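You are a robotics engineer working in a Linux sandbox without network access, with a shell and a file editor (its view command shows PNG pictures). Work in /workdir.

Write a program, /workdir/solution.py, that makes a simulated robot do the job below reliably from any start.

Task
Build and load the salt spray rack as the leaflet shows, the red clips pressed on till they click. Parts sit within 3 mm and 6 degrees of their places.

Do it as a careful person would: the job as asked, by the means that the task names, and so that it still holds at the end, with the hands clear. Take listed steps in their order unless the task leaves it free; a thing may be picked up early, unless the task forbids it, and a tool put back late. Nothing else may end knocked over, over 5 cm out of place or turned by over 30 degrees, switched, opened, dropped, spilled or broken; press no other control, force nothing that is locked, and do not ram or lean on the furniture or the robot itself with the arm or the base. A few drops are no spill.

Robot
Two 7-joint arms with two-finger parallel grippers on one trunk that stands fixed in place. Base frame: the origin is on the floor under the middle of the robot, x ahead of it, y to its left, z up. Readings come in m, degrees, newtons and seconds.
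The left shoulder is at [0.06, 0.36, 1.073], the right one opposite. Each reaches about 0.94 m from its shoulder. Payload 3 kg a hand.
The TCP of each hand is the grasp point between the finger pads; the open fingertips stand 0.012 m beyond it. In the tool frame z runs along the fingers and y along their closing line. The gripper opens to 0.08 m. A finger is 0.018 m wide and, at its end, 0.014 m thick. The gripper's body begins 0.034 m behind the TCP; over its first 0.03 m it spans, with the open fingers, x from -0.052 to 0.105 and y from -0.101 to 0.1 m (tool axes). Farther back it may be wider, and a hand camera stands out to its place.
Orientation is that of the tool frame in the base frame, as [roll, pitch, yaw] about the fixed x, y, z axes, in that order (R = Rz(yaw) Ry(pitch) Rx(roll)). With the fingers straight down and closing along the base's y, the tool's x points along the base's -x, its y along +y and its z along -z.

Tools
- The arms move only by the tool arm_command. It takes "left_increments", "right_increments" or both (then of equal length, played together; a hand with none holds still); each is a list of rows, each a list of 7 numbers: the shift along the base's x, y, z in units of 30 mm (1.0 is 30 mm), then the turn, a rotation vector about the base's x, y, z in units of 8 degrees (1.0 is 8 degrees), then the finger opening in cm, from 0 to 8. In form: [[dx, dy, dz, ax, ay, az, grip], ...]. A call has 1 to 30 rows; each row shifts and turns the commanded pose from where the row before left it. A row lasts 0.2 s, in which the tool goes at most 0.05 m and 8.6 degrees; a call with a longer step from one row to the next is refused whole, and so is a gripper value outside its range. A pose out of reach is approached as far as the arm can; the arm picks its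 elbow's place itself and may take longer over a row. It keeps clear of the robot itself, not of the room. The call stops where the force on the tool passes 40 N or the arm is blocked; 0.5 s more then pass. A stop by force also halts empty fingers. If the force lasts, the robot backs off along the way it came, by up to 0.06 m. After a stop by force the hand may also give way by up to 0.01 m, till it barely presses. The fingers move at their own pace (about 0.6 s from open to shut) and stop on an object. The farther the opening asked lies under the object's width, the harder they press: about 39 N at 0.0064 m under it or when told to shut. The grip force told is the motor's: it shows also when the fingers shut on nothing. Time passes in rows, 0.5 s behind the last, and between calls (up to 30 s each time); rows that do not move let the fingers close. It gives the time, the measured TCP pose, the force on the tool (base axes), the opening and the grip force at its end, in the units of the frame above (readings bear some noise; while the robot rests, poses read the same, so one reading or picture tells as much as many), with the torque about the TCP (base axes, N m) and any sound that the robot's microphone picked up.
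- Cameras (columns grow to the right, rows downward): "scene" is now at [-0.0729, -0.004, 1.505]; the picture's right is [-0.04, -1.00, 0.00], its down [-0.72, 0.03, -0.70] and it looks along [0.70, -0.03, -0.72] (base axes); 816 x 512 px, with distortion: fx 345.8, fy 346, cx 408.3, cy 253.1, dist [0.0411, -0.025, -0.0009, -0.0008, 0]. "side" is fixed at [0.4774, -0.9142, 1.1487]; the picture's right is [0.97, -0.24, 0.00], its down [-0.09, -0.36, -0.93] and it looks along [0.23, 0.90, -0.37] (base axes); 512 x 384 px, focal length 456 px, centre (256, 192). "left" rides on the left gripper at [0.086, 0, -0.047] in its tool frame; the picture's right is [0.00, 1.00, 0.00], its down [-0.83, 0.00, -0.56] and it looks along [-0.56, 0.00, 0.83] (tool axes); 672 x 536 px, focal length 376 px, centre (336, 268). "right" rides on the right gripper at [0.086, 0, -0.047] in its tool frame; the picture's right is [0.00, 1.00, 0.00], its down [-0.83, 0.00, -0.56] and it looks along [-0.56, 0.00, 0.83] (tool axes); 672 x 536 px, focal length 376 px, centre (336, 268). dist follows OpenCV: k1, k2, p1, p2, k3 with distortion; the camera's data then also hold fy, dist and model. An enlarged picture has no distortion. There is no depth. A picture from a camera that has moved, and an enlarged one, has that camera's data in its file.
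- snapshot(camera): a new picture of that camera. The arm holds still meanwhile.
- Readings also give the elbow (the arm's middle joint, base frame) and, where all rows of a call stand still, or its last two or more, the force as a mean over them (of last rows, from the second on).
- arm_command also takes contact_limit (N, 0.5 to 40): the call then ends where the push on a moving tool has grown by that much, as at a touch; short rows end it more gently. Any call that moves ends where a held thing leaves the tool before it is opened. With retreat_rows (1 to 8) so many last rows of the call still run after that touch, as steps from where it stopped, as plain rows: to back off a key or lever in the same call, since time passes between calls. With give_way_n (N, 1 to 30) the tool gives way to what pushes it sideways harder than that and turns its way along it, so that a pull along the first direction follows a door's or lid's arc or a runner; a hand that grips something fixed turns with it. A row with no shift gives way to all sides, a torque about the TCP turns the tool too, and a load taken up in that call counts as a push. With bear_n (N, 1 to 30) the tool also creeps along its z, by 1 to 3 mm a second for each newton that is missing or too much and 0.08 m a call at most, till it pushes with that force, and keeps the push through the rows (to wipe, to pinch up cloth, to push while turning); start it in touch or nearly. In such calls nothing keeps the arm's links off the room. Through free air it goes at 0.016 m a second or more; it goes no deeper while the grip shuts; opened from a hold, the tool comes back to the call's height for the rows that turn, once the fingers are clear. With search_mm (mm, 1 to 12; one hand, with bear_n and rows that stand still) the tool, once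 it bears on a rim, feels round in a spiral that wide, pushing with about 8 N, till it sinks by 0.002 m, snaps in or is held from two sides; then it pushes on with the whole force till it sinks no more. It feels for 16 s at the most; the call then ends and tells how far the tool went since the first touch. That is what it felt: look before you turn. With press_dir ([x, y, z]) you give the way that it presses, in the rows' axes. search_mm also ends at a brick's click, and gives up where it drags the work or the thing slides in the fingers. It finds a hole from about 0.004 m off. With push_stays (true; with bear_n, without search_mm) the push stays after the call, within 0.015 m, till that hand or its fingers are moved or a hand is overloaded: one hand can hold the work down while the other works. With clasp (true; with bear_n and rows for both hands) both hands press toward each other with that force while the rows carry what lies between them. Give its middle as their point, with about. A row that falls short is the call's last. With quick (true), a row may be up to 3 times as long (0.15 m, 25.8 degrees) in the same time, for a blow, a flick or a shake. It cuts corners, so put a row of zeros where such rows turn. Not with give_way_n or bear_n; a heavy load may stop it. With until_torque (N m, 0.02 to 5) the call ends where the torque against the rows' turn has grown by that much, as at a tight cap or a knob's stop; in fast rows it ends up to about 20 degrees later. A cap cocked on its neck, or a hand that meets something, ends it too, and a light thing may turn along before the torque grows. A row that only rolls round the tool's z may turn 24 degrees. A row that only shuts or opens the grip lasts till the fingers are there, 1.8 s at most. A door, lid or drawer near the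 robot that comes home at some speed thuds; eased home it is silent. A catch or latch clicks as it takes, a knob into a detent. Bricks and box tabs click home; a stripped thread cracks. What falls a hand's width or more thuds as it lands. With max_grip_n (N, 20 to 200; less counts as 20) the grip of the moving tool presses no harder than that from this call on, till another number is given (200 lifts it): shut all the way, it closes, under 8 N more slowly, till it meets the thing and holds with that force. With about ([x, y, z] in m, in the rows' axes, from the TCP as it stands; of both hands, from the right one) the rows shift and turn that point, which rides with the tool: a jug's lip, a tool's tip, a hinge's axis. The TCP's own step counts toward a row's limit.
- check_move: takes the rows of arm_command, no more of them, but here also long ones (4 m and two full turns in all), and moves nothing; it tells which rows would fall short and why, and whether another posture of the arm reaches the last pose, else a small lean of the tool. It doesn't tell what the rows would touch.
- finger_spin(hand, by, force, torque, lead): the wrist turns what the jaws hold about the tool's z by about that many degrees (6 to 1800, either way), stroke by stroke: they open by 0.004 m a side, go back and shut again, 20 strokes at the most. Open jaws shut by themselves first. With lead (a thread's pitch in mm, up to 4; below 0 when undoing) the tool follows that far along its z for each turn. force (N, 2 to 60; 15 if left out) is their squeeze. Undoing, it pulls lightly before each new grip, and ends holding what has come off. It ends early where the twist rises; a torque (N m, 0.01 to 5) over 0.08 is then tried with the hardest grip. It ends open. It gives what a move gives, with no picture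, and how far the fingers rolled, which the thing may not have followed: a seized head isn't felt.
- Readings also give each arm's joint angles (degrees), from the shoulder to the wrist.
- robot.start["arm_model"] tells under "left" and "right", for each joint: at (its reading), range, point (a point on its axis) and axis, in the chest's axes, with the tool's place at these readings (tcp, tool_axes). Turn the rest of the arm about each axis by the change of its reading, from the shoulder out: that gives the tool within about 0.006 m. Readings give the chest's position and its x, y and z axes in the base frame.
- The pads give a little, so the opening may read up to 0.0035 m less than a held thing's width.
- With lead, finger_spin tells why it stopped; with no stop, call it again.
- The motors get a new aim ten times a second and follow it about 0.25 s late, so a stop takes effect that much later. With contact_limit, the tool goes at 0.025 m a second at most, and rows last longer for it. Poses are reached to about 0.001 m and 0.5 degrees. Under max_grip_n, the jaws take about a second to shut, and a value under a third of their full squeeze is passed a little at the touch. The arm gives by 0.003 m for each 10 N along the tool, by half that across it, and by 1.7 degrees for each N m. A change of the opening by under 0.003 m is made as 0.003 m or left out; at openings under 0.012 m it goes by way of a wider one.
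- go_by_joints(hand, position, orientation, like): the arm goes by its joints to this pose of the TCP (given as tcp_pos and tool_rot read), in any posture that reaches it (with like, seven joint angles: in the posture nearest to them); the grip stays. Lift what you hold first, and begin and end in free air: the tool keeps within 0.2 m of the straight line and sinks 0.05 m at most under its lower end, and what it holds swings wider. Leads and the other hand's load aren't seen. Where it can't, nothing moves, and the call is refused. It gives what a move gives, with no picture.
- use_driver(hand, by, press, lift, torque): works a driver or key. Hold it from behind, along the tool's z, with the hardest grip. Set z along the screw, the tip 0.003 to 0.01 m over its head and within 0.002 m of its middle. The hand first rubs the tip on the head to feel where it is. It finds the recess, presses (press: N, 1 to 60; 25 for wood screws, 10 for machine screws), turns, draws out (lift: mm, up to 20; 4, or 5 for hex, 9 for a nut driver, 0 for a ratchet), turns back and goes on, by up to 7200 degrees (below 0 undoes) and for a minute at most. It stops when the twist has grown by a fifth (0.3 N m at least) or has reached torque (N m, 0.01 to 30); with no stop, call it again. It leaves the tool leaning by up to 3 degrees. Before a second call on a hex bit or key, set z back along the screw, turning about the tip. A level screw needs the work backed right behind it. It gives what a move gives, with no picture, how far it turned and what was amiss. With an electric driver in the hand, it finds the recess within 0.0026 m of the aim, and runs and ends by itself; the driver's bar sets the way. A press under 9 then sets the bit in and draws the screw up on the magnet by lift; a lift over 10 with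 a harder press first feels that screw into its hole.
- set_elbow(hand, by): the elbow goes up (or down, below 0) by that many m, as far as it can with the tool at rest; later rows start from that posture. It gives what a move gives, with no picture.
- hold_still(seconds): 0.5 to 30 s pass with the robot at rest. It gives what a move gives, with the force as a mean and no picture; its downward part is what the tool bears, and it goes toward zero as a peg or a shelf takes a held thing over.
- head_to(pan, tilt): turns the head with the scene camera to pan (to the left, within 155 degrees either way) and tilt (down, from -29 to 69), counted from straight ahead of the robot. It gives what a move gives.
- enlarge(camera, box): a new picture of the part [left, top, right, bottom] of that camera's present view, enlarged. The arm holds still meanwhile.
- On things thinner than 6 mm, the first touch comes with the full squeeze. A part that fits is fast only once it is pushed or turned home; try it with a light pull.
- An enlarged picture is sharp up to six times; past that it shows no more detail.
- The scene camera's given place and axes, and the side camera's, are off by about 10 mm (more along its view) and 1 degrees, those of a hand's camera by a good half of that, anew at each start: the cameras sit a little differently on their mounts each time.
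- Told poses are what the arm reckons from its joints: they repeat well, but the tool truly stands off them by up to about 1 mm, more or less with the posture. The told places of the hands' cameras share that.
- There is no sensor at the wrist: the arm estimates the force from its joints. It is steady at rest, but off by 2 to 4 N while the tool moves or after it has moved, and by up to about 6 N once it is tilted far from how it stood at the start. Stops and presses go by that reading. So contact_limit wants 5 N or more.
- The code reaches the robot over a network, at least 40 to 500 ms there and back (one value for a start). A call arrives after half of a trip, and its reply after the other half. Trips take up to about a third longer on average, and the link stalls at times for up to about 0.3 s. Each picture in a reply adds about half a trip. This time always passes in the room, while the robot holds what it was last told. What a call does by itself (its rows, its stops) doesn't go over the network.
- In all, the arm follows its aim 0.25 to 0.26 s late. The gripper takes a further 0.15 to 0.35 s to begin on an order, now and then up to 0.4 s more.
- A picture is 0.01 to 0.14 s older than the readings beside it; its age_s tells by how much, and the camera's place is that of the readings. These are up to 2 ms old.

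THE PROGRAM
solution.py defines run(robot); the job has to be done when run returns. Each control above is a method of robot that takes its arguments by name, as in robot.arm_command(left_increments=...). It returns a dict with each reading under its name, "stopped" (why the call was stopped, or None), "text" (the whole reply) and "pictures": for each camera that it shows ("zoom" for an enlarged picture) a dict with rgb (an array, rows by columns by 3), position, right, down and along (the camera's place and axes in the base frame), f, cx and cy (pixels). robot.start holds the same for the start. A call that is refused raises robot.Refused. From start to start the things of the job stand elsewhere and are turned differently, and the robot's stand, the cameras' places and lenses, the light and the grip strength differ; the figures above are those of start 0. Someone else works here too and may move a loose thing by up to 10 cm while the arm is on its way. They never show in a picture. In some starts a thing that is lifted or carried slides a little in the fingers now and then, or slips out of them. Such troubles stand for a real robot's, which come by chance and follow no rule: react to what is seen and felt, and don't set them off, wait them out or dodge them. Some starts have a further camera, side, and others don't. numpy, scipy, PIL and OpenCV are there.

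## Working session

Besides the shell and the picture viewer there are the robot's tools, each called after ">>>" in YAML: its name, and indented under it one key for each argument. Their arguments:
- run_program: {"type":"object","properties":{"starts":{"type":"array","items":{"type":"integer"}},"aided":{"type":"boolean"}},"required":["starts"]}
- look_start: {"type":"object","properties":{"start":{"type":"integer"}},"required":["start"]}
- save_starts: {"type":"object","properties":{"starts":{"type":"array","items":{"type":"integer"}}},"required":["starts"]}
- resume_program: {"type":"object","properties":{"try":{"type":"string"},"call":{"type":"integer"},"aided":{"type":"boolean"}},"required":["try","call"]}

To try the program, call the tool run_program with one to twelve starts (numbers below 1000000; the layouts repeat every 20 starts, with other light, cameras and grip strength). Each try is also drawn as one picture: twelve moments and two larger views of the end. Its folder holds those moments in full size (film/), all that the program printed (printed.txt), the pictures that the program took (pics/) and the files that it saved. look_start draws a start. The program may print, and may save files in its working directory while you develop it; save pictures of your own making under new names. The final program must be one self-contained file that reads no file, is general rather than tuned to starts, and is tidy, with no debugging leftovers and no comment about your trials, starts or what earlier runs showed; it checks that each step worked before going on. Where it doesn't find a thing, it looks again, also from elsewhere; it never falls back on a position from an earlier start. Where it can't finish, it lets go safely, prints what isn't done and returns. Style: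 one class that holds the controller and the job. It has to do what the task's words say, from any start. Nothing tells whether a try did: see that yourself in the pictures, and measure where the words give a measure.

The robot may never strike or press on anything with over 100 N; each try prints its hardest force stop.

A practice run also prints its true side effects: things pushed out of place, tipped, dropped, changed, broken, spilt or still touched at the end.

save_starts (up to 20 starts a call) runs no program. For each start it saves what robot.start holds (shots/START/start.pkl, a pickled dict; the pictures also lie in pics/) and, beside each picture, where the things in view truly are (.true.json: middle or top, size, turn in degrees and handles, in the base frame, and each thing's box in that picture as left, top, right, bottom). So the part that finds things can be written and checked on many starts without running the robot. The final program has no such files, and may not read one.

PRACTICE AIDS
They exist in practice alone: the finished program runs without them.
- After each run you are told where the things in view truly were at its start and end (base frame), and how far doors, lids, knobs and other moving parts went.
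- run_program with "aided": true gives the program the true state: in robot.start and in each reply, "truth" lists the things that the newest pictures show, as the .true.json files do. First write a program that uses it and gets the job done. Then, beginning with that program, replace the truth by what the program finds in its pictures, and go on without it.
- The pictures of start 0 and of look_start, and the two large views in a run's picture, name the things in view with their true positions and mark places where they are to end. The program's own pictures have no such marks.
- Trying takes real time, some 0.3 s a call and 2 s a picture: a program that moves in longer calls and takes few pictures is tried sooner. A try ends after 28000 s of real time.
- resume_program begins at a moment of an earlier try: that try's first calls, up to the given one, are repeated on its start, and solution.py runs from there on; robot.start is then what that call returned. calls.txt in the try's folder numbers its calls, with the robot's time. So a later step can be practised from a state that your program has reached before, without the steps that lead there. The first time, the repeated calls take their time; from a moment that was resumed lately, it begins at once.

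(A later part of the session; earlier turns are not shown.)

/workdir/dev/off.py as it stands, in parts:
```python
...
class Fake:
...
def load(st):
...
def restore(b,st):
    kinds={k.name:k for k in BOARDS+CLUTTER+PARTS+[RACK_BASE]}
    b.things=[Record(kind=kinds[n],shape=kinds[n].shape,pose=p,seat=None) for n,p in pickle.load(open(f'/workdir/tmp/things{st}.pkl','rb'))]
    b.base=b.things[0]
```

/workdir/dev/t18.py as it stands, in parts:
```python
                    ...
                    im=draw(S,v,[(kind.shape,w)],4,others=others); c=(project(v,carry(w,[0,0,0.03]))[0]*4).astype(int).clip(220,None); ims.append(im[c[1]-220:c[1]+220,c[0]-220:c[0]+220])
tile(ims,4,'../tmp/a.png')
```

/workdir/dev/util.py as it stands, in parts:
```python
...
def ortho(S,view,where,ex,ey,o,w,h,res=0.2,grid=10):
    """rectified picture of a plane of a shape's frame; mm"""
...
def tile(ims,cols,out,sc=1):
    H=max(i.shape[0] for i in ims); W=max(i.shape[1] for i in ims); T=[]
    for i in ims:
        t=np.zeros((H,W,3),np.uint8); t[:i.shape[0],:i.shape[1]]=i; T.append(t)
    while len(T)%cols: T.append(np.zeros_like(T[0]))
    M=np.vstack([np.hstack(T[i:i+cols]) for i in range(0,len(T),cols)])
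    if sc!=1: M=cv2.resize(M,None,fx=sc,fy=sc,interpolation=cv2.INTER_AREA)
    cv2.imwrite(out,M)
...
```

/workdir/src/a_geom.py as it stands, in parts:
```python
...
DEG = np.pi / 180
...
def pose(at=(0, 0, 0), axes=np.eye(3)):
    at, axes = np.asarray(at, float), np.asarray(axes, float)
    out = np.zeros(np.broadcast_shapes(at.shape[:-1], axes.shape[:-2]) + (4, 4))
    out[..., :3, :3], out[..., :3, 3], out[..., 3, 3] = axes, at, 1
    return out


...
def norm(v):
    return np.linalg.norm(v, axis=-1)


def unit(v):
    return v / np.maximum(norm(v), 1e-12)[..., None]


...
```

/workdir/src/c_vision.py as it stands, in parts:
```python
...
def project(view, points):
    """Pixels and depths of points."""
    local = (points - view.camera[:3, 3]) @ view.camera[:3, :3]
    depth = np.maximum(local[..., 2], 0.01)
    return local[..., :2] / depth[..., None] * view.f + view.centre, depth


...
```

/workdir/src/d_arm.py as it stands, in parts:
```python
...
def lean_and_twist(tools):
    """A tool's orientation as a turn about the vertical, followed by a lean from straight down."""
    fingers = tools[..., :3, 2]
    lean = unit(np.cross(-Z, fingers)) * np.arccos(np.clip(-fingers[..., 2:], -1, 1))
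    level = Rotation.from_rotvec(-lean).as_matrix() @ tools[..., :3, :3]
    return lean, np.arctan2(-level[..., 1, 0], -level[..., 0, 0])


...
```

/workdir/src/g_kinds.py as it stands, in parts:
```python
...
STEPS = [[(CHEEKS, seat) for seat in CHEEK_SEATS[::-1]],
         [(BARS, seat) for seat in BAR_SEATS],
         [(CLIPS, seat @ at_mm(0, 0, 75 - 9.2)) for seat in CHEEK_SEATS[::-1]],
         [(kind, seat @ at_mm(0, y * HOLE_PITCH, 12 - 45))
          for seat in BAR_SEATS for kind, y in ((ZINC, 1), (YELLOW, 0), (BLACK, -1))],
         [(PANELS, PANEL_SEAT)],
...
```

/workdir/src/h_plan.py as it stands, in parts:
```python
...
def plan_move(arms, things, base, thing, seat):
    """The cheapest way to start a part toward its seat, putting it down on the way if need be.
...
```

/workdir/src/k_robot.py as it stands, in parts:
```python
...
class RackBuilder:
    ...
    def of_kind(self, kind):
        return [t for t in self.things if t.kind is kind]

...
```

View /workdir/start0/pics/000_scene.png

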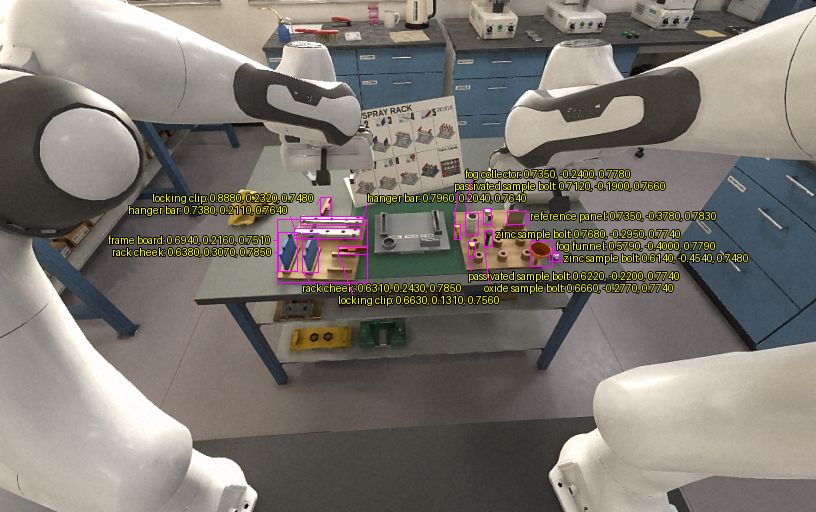

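```bash
cd /workdir && ls runs tmp | head -150; cat tmp/summ.py; python tmp/summ.py 0; ls runs/001*/ runs/002*/ runs/003*/ 2>/dev/null | head -60
```

```text
runs:
002_start1
003_start1
004_start17
005_start17
006_start0
006_start1
007_start0
007_start1
008_start10
008_start2
008_start3
008_start4
008_start5
008_start6
008_start7
008_start8
008_start9
009_start11
009_start12
009_start13
009_start14
009_start15
009_start16
009_start17
009_start18
009_start19

tmp:
a.png
b.png
m0.png
m1.png
mont.py
o1.txt
o2.txt
pads.pkl
summ.py
things0.pkl
things1.pkl
things10.pkl
things11.pkl
things12.pkl
things13.pkl
things14.pkl
things15.pkl
things16.pkl
things17.pkl
things18.pkl
things19.pkl
things2.pkl
things3.pkl
things4.pkl
things5.pkl
things6.pkl
things7.pkl
things8.pkl
things9.pkl
import pickle, json, glob, sys
for s in map(int,sys.argv[1:]):
    d=pickle.load(open(f'shots/{s}/start.pkl','rb'))
    print('=== start',s,'L',d['left_tcp_pos'],d['left_tool_rot'],'R',d['right_tcp_pos'],d['right_tool_rot'],'head',d['head pan, tilt'],list(d['pictures']), d['chest position'])
    t=json.load(open(f'shots/{s}/pics/000_scene.true.json'))
    for th in sorted(t['things'],key=lambda t:t['name']):
        print('  %-24s'%th['name'],th['centre'],th['size'],'yaw',th['yaw'],'tilt',th['tilt'],th['foot_top_z'], [k for k in th if k not in('name','centre','size','yaw','tilt','foot_top_z','box')])
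=== start 0 L [0.6372, 0.1393, 1.0257] [-179.8, 0.1, -179.9] R [0.4702, -0.2841, 1.0604] [180.0, 0.0, -180.0] head [-2.5, 45.8] ['scene', 'right', 'left', 'side'] [-0.0, 0.0001, 1.0731]
  fog collector            [0.735, -0.24, 0.778] [0.032, 0.032, 0.06] yaw -90.0 tilt 0 [0.748, 0.808] []
  fog funnel               [0.579, -0.4, 0.779] [0.056, 0.056, 0.063] yaw 87.0 tilt 0 [0.748, 0.811] []
  frame board              [0.694, 0.216, 0.751] [0.22, 0.26, 0.022] yaw -96.0 tilt 0 [0.74, 0.762] []
  hanger bar               [0.738, 0.211, 0.764] [0.2, 0.026, 0.012] yaw -96.0 tilt 0 [0.758, 0.77] []
  hanger bar               [0.796, 0.204, 0.764] [0.2, 0.026, 0.012] yaw -96.0 tilt 0 [0.758, 0.77] []
  locking clip             [0.888, 0.232, 0.748] [0.016, 0.086, 0.02] yaw 79.0 tilt 90 [0.74, 0.756] []
  locking clip             [0.663, 0.131, 0.756] [0.016, 0.086, 0.02] yaw -5.0 tilt 90 [0.748, 0.764] []
  oxide sample bolt        [0.666, -0.277, 0.774] [0.018, 0.021, 0.052] yaw -150.0 tilt 0 [0.748, 0.8] []
  oxide sample bolt        [0.863, -0.39, 0.766] [0.018, 0.021, 0.052] yaw 131.0 tilt 0 [0.74, 0.792] []
  passivated sample bolt   [0.622, -0.22, 0.774] [0.018, 0.021, 0.052] yaw -70.0 tilt 0 [0.748, 0.8] []
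  passivated sample bolt   [0.712, -0.19, 0.766] [0.018, 0.021, 0.052] yaw -168.0 tilt 0 [0.74, 0.792] []
  rack cheek               [0.638, 0.307, 0.785] [0.008, 0.09, 0.075] yaw -96.0 tilt 0 [0.748, 0.823] []
  rack cheek               [0.631, 0.243, 0.785] [0.008, 0.09, 0.075] yaw -96.0 tilt 0 [0.748, 0.823] []
  reference panel          [0.735, -0.378, 0.783] [0.05, 0.002, 0.07] yaw -90.0 tilt 0 [0.748, 0.818] []
  zinc sample bolt         [0.768, -0.295, 0.774] [0.018, 0.021, 0.052] yaw -30.0 tilt 0 [0.748, 0.8] []
  zinc sample bolt         [0.614, -0.454, 0.748] [0.018, 0.021, 0.052] yaw -28.0 tilt 86 [0.732, 0.763] []
runs/002_start1/:
calls.txt
film
film.png
leaf.png
leaf1.png
leaf2.png
pics
printed.txt
solution.py

runs/003_start1/:
bar_a.json
bar_a.png
bar_top.json
bar_top.png
base_a.json
base_a.png
base_b.json
base_b.png
base_c.json
base_c.png
base_top.json
base_top.png
base_topz.json
base_topz.png
bolt_a.json
bolt_a.png
calls.txt
cheek_a.json
cheek_a.png
cheek_b.json
cheek_b.png
cheek_top.json
cheek_top.png
clip2_a.json
clip2_a.png
clip2_b.json
clip2_b.png
clip2_top.json
clip2_top.png
clip_a.json
clip_a.png
clip_top.json
clip_top.png
coll_a.json
coll_a.png
film
film.png
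funnel_a.json
funnel_a.png
leafA.json
leafA.png
leafz00.json
leafz00.png
leafz01.json
leafz01.png
leafz10.json
leafz10.png
leafz11.json
```

```bash
cd /workdir && python - <<'E'
import cv2,numpy as np
ims=[cv2.imread(f'runs/003_start1/leafz{a}.png') for a in ('00','01','10','11')]
print([i.shape for i in ims])
M=np.vstack([np.hstack(ims[:2]),np.hstack(ims[2:])])
cv2.imwrite('tmp/a.png',M)
E
```

```text
[(536, 672, 3), (536, 672, 3), (536, 672, 3), (536, 672, 3)]
```

View /workdir/tmp/a.png

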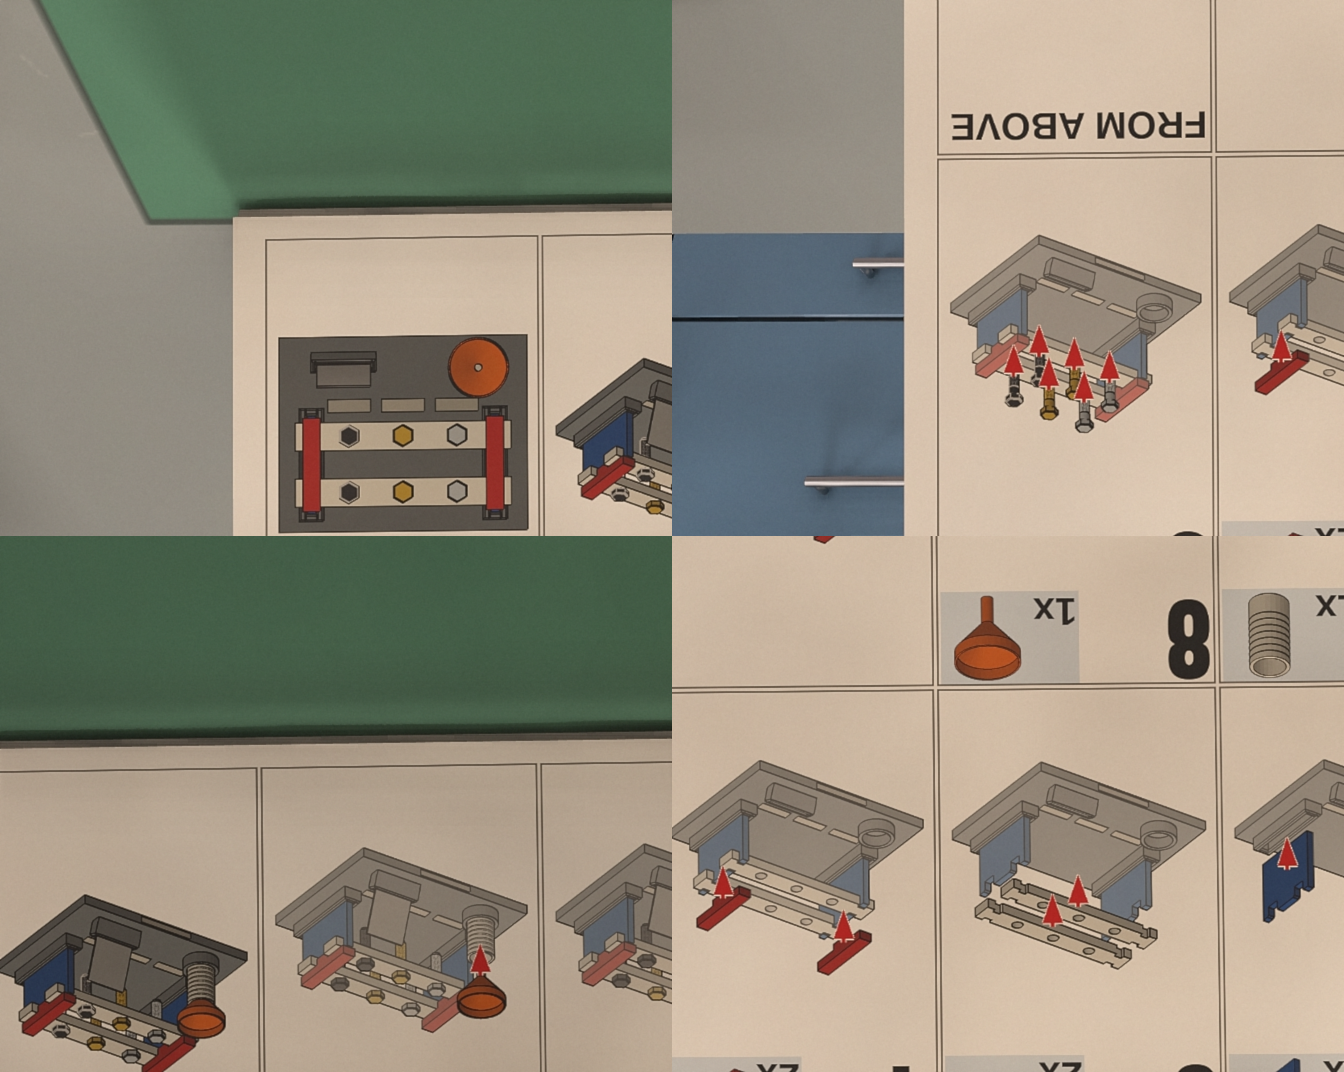

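```bash
cd /workdir && cat > dev/p1.py <<'E'
from off import *
def light(st):
    d=pickle.load(open(f'/workdir/shots/{st}/start.pkl','rb'))
    b=RackBuilder(Fake(d)); restore(b,st); b.bench=b.base.pose[2,3]
    return b
if __name__=='__main__':
  for st in map(int,sys.argv[1:]):
    b=light(st); print('start',st); T0=time.process_time()
    for step in STEPS:
        todo=list(step)
        while todo:
            t0=time.process_time()
            kind,seat=todo[0]
            plans=[plan_move(b.arms,b.things,b.base.pose,t,b.base.pose@seat) for t in b.of_kind(kind) if t.seat is None]
            plans=[p for p in plans if p]
            todo.pop(0)
            if not plans: print('   NO PLAN',kind.name,[np.round(t.pose[:3,3],3) for t in b.of_kind(kind) if t.seat is None]); 
            else:
                p=min(plans,key=lambda p:p.cost)
                tool=p.thing.pose@p.tool
                lean,tw=lean_and_twist(tool)
                print('  %-12s %-5s cost %.1f lots %d lean %.0f give %s lift %.1f at %s up %.2f  (%.1fs)'%(kind.name,p.hand,p.cost,len(p.lots),norm(lean)/DEG,p.give,p.lift*1000,np.round(p.thing.pose[:3,3],3),p.thing.pose[2,2],time.process_time()-t0),flush=True)
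            t=p.thing if plans else ([t for t in b.of_kind(kind) if t.seat is None] or [None])[0]
            if t: t.pose=b.base.pose@seat; t.seat=seat
    print('  total %.0f'%(time.process_time()-T0))
E
cd dev && (OMP_NUM_THREADS=1 python p1.py 0 > ../tmp/o1.txt 2>&1 &  OMP_NUM_THREADS=1 python p1.py 1 > ../tmp/o2.txt 2>&1; wait); cat ../tmp/o1.txt ../tmp/o2.txt
```

```text
start 0
  cheek        right cost 1.4 lots 0 lean 20 give [0. 0. 0.] lift 0.0 at [0.631 0.243 0.748] up 1.00  (0.3s)
  cheek        left  cost 0.0 lots 0 lean 1 give [0. 0. 0.] lift 0.0 at [0.639 0.307 0.748] up 1.00  (0.2s)
  bar          left  cost 2.2 lots 0 lean 20 give [0. 0. 0.] lift 0.0 at [0.796 0.204 0.759] up 1.00  (1.2s)
  bar          left  cost 0.2 lots 0 lean 11 give [0. 0. 0.] lift 0.0 at [0.739 0.211 0.759] up 1.00  (0.6s)
  clip         left  cost 23.1 lots 4 lean 2 give [0. 0. 0.] lift 0.0 at [0.653 0.131 0.756] up -0.03  (2.0s)
  clip         left  cost 23.8 lots 4 lean 10 give [0. 0. 0.] lift 0.0 at [0.886 0.223 0.749] up -0.01  (1.0s)
  zinc bolt    right cost 1.0 lots 0 lean 9 give [0. 0. 0.] lift 0.0 at [ 0.769 -0.295  0.75 ] up 1.00  (0.7s)
  yellow bolt  right cost 0.3 lots 0 lean 5 give [0. 0. 0.] lift 0.0 at [ 0.622 -0.22   0.749] up 1.00  (0.4s)
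  black bolt   right cost 0.7 lots 0 lean 1 give [0. 0. 0.] lift 0.0 at [ 0.666 -0.277  0.749] up 1.00  (0.4s)
   NO PLAN zinc bolt [array([ 0.628, -0.431,  0.746])]
  yellow bolt  right cost 1.9 lots 0 lean 10 give [0. 0. 0.] lift 0.0 at [ 0.713 -0.19   0.741] up 1.00  (0.2s)
  black bolt   right cost 0.9 lots 0 lean 11 give [0. 0. 0.] lift 0.0 at [ 0.864 -0.39   0.742] up 1.00  (0.2s)
  panel        right cost 1.0 lots 0 lean 30 give [0. 0. 0.] lift 0.0 at [ 0.735 -0.377  0.747] up 1.00  (0.1s)
  collector    right cost 0.2 lots 0 lean 10 give [0. 0. 0.] lift 0.0 at [ 0.736 -0.24   0.749] up 1.00  (0.2s)
  funnel       right cost 0.0 lots 0 lean 1 give [0. 0. 0.] lift 0.0 at [ 0.58  -0.4    0.749] up 1.00  (0.2s)
  total 8
start 1
  cheek        right cost 3.6 lots 0 lean 30 give [0. 0. 0.] lift 0.0 at [0.689 0.208 0.748] up 1.00  (0.5s)
  cheek        left  cost 1.0 lots 0 lean 20 give [0. 0. 0.] lift 0.0 at [0.694 0.272 0.748] up 1.00  (0.2s)
  bar          right cost 14.8 lots 0 lean 41 give [-0. -8. -0.] lift 0.5 at [0.797 0.178 0.758] up 1.00  (1.0s)
   NO PLAN bar [array([0.927, 0.231, 0.74 ])]
  clip         left  cost 17.6 lots 4 lean 40 give [0. 0. 0.] lift 0.0 at [ 0.635 -0.003  0.748] up 0.03  (1.8s)
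  clip         left  cost 18.5 lots 4 lean 30 give [0. 0. 0.] lift 2.6 at [0.658 0.347 0.75 ] up -0.05  (1.0s)
  zinc bolt    right cost 1.5 lots 0 lean 19 give [0. 0. 0.] lift 0.0 at [ 0.726 -0.469  0.748] up 1.00  (0.4s)
  yellow bolt  right cost 0.5 lots 0 lean 14 give [0. 0. 0.] lift 0.0 at [ 0.715 -0.29   0.748] up 1.00  (0.4s)
  black bolt   right cost 0.9 lots 0 lean 9 give [0. 0. 0.] lift 0.0 at [ 0.696 -0.365  0.748] up 1.00  (0.4s)
  zinc bolt    right cost 2.5 lots 0 lean 26 give [0. 0. 0.] lift 0.0 at [ 0.919 -0.424  0.74 ] up 1.00  (0.2s)
  yellow bolt  right cost 0.2 lots 0 lean 0 give [0. 0. 0.] lift 0.0 at [ 0.692 -0.244  0.74 ] up 1.00  (0.2s)
  black bolt   right cost 0.7 lots 0 lean 1 give [0. 0. 0.] lift 0.0 at [ 0.826 -0.443  0.748] up 1.00  (0.2s)
  panel        right cost 0.8 lots 0 lean 30 give [0. 0. 0.] lift 0.0 at [ 0.784 -0.428  0.746] up 1.00  (0.1s)
  collector    right cost 0.0 lots 0 lean 0 give [0. 0. 0.] lift 0.0 at [ 0.784 -0.29   0.749] up 1.00  (0.2s)
   NO PLAN funnel [array([ 0.887, -0.323,  0.745])]
  total 7
```

```bash
cd /workdir/dev && (OMP_NUM_THREADS=1 python p1.py 2 3 4 5 6 7 8 9 10 > ../tmp/o1.txt 2>&1 &  OMP_NUM_THREADS=1 python p1.py 11 12 13 14 15 16 17 18 19 > ../tmp/o2.txt 2>&1; wait); cat ../tmp/o1.txt ../tmp/o2.txt | awk '/start|NO PLAN|Error|line/ {print; next} {for(i=1;i<=NF;i++) if($i=="cost" && $(i+1)>6) print}' | cut -c1-130
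```

```text
start 2
  bar          left  cost 10.4 lots 0 lean 30 give [0. 0. 0.] lift 0.0 at [0.805 0.255 0.759] up 1.00  (1.0s)
  clip         left  cost 16.9 lots 4 lean 40 give [0. 0. 0.] lift 0.0 at [0.612 0.078 0.749] up -0.05  (2.0s)
  clip         left  cost 18.4 lots 4 lean 41 give [0. 0. 0.] lift 0.7 at [0.596 0.199 0.749] up -0.07  (1.0s)
   NO PLAN yellow bolt [array([ 0.66 , -0.196,  0.747])]
start 3
  clip         right cost 17.7 lots 4 lean 40 give [0. 0. 0.] lift 0.0 at [0.597 0.171 0.748] up 0.02  (1.0s)
   NO PLAN black bolt [array([ 0.84 , -0.295,  0.747])]
start 4
  clip         left  cost 18.4 lots 4 lean 40 give [0. 0. 0.] lift 0.0 at [0.593 0.    0.748] up 0.01  (2.1s)
   NO PLAN clip [array([0.887, 0.157, 0.748])]
start 5
  clip         left  cost 18.4 lots 4 lean 50 give [0. 0. 0.] lift 1.0 at [0.541 0.015 0.749] up -0.04  (1.9s)
  clip         left  cost 23.3 lots 4 lean 2 give [0. 0. 0.] lift 0.0 at [0.691 0.405 0.748] up 0.03  (1.0s)
   NO PLAN collector [array([ 0.729, -0.144,  0.752])]
start 6
  clip         left  cost 19.2 lots 4 lean 30 give [0. 0. 0.] lift 3.7 at [0.738 0.415 0.748] up 0.01  (1.9s)
   NO PLAN clip [array([0.693, 0.131, 0.76 ])]
start 7
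  bar          left  cost 6.4 lots 0 lean 21 give [-0. -4. -0.] lift 2.1 at [0.864 0.327 0.74 ] up 1.00  (0.5s)
  clip         left  cost 20.3 lots 4 lean 50 give [0. 0. 0.] lift 0.0 at [0.571 0.11  0.748] up 0.03  (2.2s)
   NO PLAN clip [array([0.655, 0.399, 0.761])]
start 8
  clip         left  cost 18.5 lots 4 lean 40 give [0. 0. 0.] lift 0.0 at [0.574 0.004 0.749] up -0.04  (2.0s)
  clip         left  cost 21.3 lots 4 lean 40 give [0. 0. 0.] lift 2.4 at [0.53 0.25 0.76] up -1.00  (1.1s)
   NO PLAN yellow bolt [array([ 0.658, -0.167,  0.756])]
start 9
  bar          left  cost 10.3 lots 0 lean 20 give [0. 0. 0.] lift 0.0 at [0.779 0.232 0.759] up 1.00  (1.0s)
  bar          left  cost 9.3 lots 0 lean 30 give [-0. -8. -0.] lift 0.0 at [0.885 0.243 0.769] up -0.87  (0.5s)
  clip         left  cost 18.8 lots 4 lean 40 give [0. 0. 0.] lift 0.0 at [ 0.64  -0.035  0.748] up 0.02  (1.6s)
  clip         left  cost 19.6 lots 4 lean 30 give [0. 0. 0.] lift 2.8 at [0.778 0.357 0.749] up -0.00  (1.0s)
start 10
  clip         left  cost 19.8 lots 4 lean 30 give [0. 0. 0.] lift 3.3 at [ 0.567 -0.014  0.749] up -0.03  (1.1s)
start 11
  bar          left  cost 24.5 lots 0 lean 25 give [ 0.  0. 45.] lift 0.0 at [0.908 0.424 0.746] up 1.00  (0.5s)
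  clip         right cost 17.0 lots 4 lean 40 give [0. 0. 0.] lift 0.0 at [0.624 0.235 0.76 ] up -1.00  (1.0s)
  zinc bolt    right cost 9.6 lots 2 lean 1 give [0. 0. 0.] lift 0.0 at [ 0.749 -0.3    0.741] up 1.00  (1.0s)
   NO PLAN zinc bolt [array([ 0.675, -0.277,  0.745])]
   NO PLAN yellow bolt [array([ 0.745, -0.068,  0.758])]
start 12
  clip         left  cost 17.3 lots 4 lean 30 give [0. 0. 0.] lift 0.0 at [0.83  0.281 0.757] up -0.01  (1.8s)
  clip         right cost 20.2 lots 4 lean 50 give [0. 0. 0.] lift 0.0 at [ 0.576 -0.064  0.749] up -0.02  (0.9s)
   NO PLAN zinc bolt [array([ 0.561, -0.238,  0.744])]
start 13
  bar          left  cost 25.5 lots 0 lean 50 give [ 0.  0. 15.] lift 0.0 at [0.902 0.166 0.741] up 1.00  (0.5s)
  clip         left  cost 18.5 lots 4 lean 50 give [0. 0. 0.] lift 0.6 at [0.572 0.032 0.749] up -0.04  (1.9s)
  clip         left  cost 23.4 lots 4 lean 2 give [0. 0. 0.] lift 0.0 at [0.81  0.2   0.756] up 0.03  (1.0s)
   NO PLAN black bolt [array([ 0.786, -0.432,  0.746])]
start 14
  bar          left  cost 30.7 lots 0 lean 32 give [ -0.  -0. -45.] lift 1.0 at [0.936 0.327 0.74 ] up 1.00  (0.5s)
  clip         right cost 17.3 lots 4 lean 40 give [0. 0. 0.] lift 0.0 at [0.635 0.167 0.748] up 0.01  (1.9s)
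   NO PLAN clip [array([0.6 , 0.27, 0.75])]
  zinc bolt    right cost 10.1 lots 2 lean 1 give [0. 0. 0.] lift 0.0 at [ 0.685 -0.311  0.749] up 1.00  (1.0s)
  zinc bolt    right cost 6.1 lots 0 lean 26 give [0. 0. 0.] lift 3.9 at [ 0.816 -0.275  0.749] up 1.00  (0.2s)
   NO PLAN funnel [array([ 0.885, -0.281,  0.746])]
start 15
  clip         left  cost 21.3 lots 4 lean 30 give [0. 0. 0.] lift 3.9 at [0.575 0.197 0.748] up 0.03  (0.9s)
start 16
  cheek        right cost 7.5 lots 0 lean 40 give [0. 0. 0.] lift 0.0 at [0.695 0.268 0.748] up 1.00  (0.5s)
  bar          left  cost 10.4 lots 0 lean 20 give [0. 0. 0.] lift 0.0 at [0.808 0.263 0.758] up 1.00  (1.1s)
   NO PLAN bar [array([0.902, 0.251, 0.745])]
  clip         left  cost 20.3 lots 4 lean 40 give [0. 0. 0.] lift 3.4 at [ 0.627 -0.14   0.748] up -0.04  (2.2s)
   NO PLAN clip [array([0.602, 0.253, 0.749])]
   NO PLAN collector [array([ 0.759, -0.199,  0.753])]
start 17
  clip         right cost 17.4 lots 4 lean 40 give [0. 0. 0.] lift 0.0 at [0.621 0.222 0.749] up -0.04  (1.1s)
  black bolt   right cost 6.4 lots 0 lean 40 give [0. 0. 0.] lift 0.0 at [ 0.92  -0.245  0.74 ] up 1.00  (0.2s)
start 18
  bar          left  cost 8.2 lots 1 lean 1 give [0. 0. 0.] lift 0.0 at [0.787 0.147 0.759] up 1.00  (1.2s)
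   NO PLAN bar [array([0.895, 0.139, 0.746])]
  clip         left  cost 19.6 lots 4 lean 30 give [0. 0. 0.] lift 2.1 at [0.795 0.324 0.749] up -0.00  (1.9s)
   NO PLAN clip [array([0.63 , 0.062, 0.757])]
   NO PLAN yellow bolt [array([ 0.763, -0.258,  0.754])]
start 19
  bar          left  cost 10.1 lots 0 lean 12 give [ 0. 17.  0.] lift 0.0 at [0.824 0.348 0.745] up 0.91  (0.5s)
  clip         right cost 19.7 lots 4 lean 50 give [0. 0. 0.] lift 0.0 at [0.582 0.106 0.748] up -0.00  (1.8s)
  clip         left  cost 20.4 lots 4 lean 30 give [0. 0. 0.] lift 3.3 at [0.698 0.5   0.748] up -0.01  (0.9s)
```

```bash
cd /workdir/dev && cat > v2.py <<'E'
from off import *
cases=[(1,(0.927,0.231)),(16,(0.902,0.251)),(18,(0.895,0.139)),(14,(0.936,0.327)),(13,(0.902,0.166)),(11,(0.908,0.424)),(1,(0.887,-0.323)),(14,(0.885,-0.281)),(5,(0.729,-0.144)),(16,(0.759,-0.199)),(4,(0.887,0.157)),(6,(0.693,0.131)),(7,(0.655,0.399)),(14,(0.6,0.27)),(16,(0.602,0.253)),(18,(0.63,0.062)),(8,(0.658,-0.167)),(11,(0.745,-0.068)),(18,(0.763,-0.258)),(3,(0.84,-0.295))]
ims=[]
for st,xy in cases:
    b,views=load(st); p=np.array([*xy,0.755])
    def sc(v):
        px=project(v,p)[0]; d=unit(p-v.camera[:3,3])
        return (min(px.min(),(v.size-px).min())>70)*10 - d[2]*2 - norm(p-v.camera[:3,3])*3
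    v=max(views,key=sc)
    w=300 if xy[0]>0.89 else 200
    im=ortho(S,v,pose(p),np.array([0,-1,0]),np.array([-1,0,0]),(0,0,0),w,w*0.8,res=w/330,grid=0)
    cv2.putText(im,f'{st} {xy}',(3,14),0,0.5,(0,255,255),1); ims.append(im)
tile(ims,5,'../tmp/a.png')
E
OMP_NUM_THREADS=1 python v2.py
```

```text
(no output)
```

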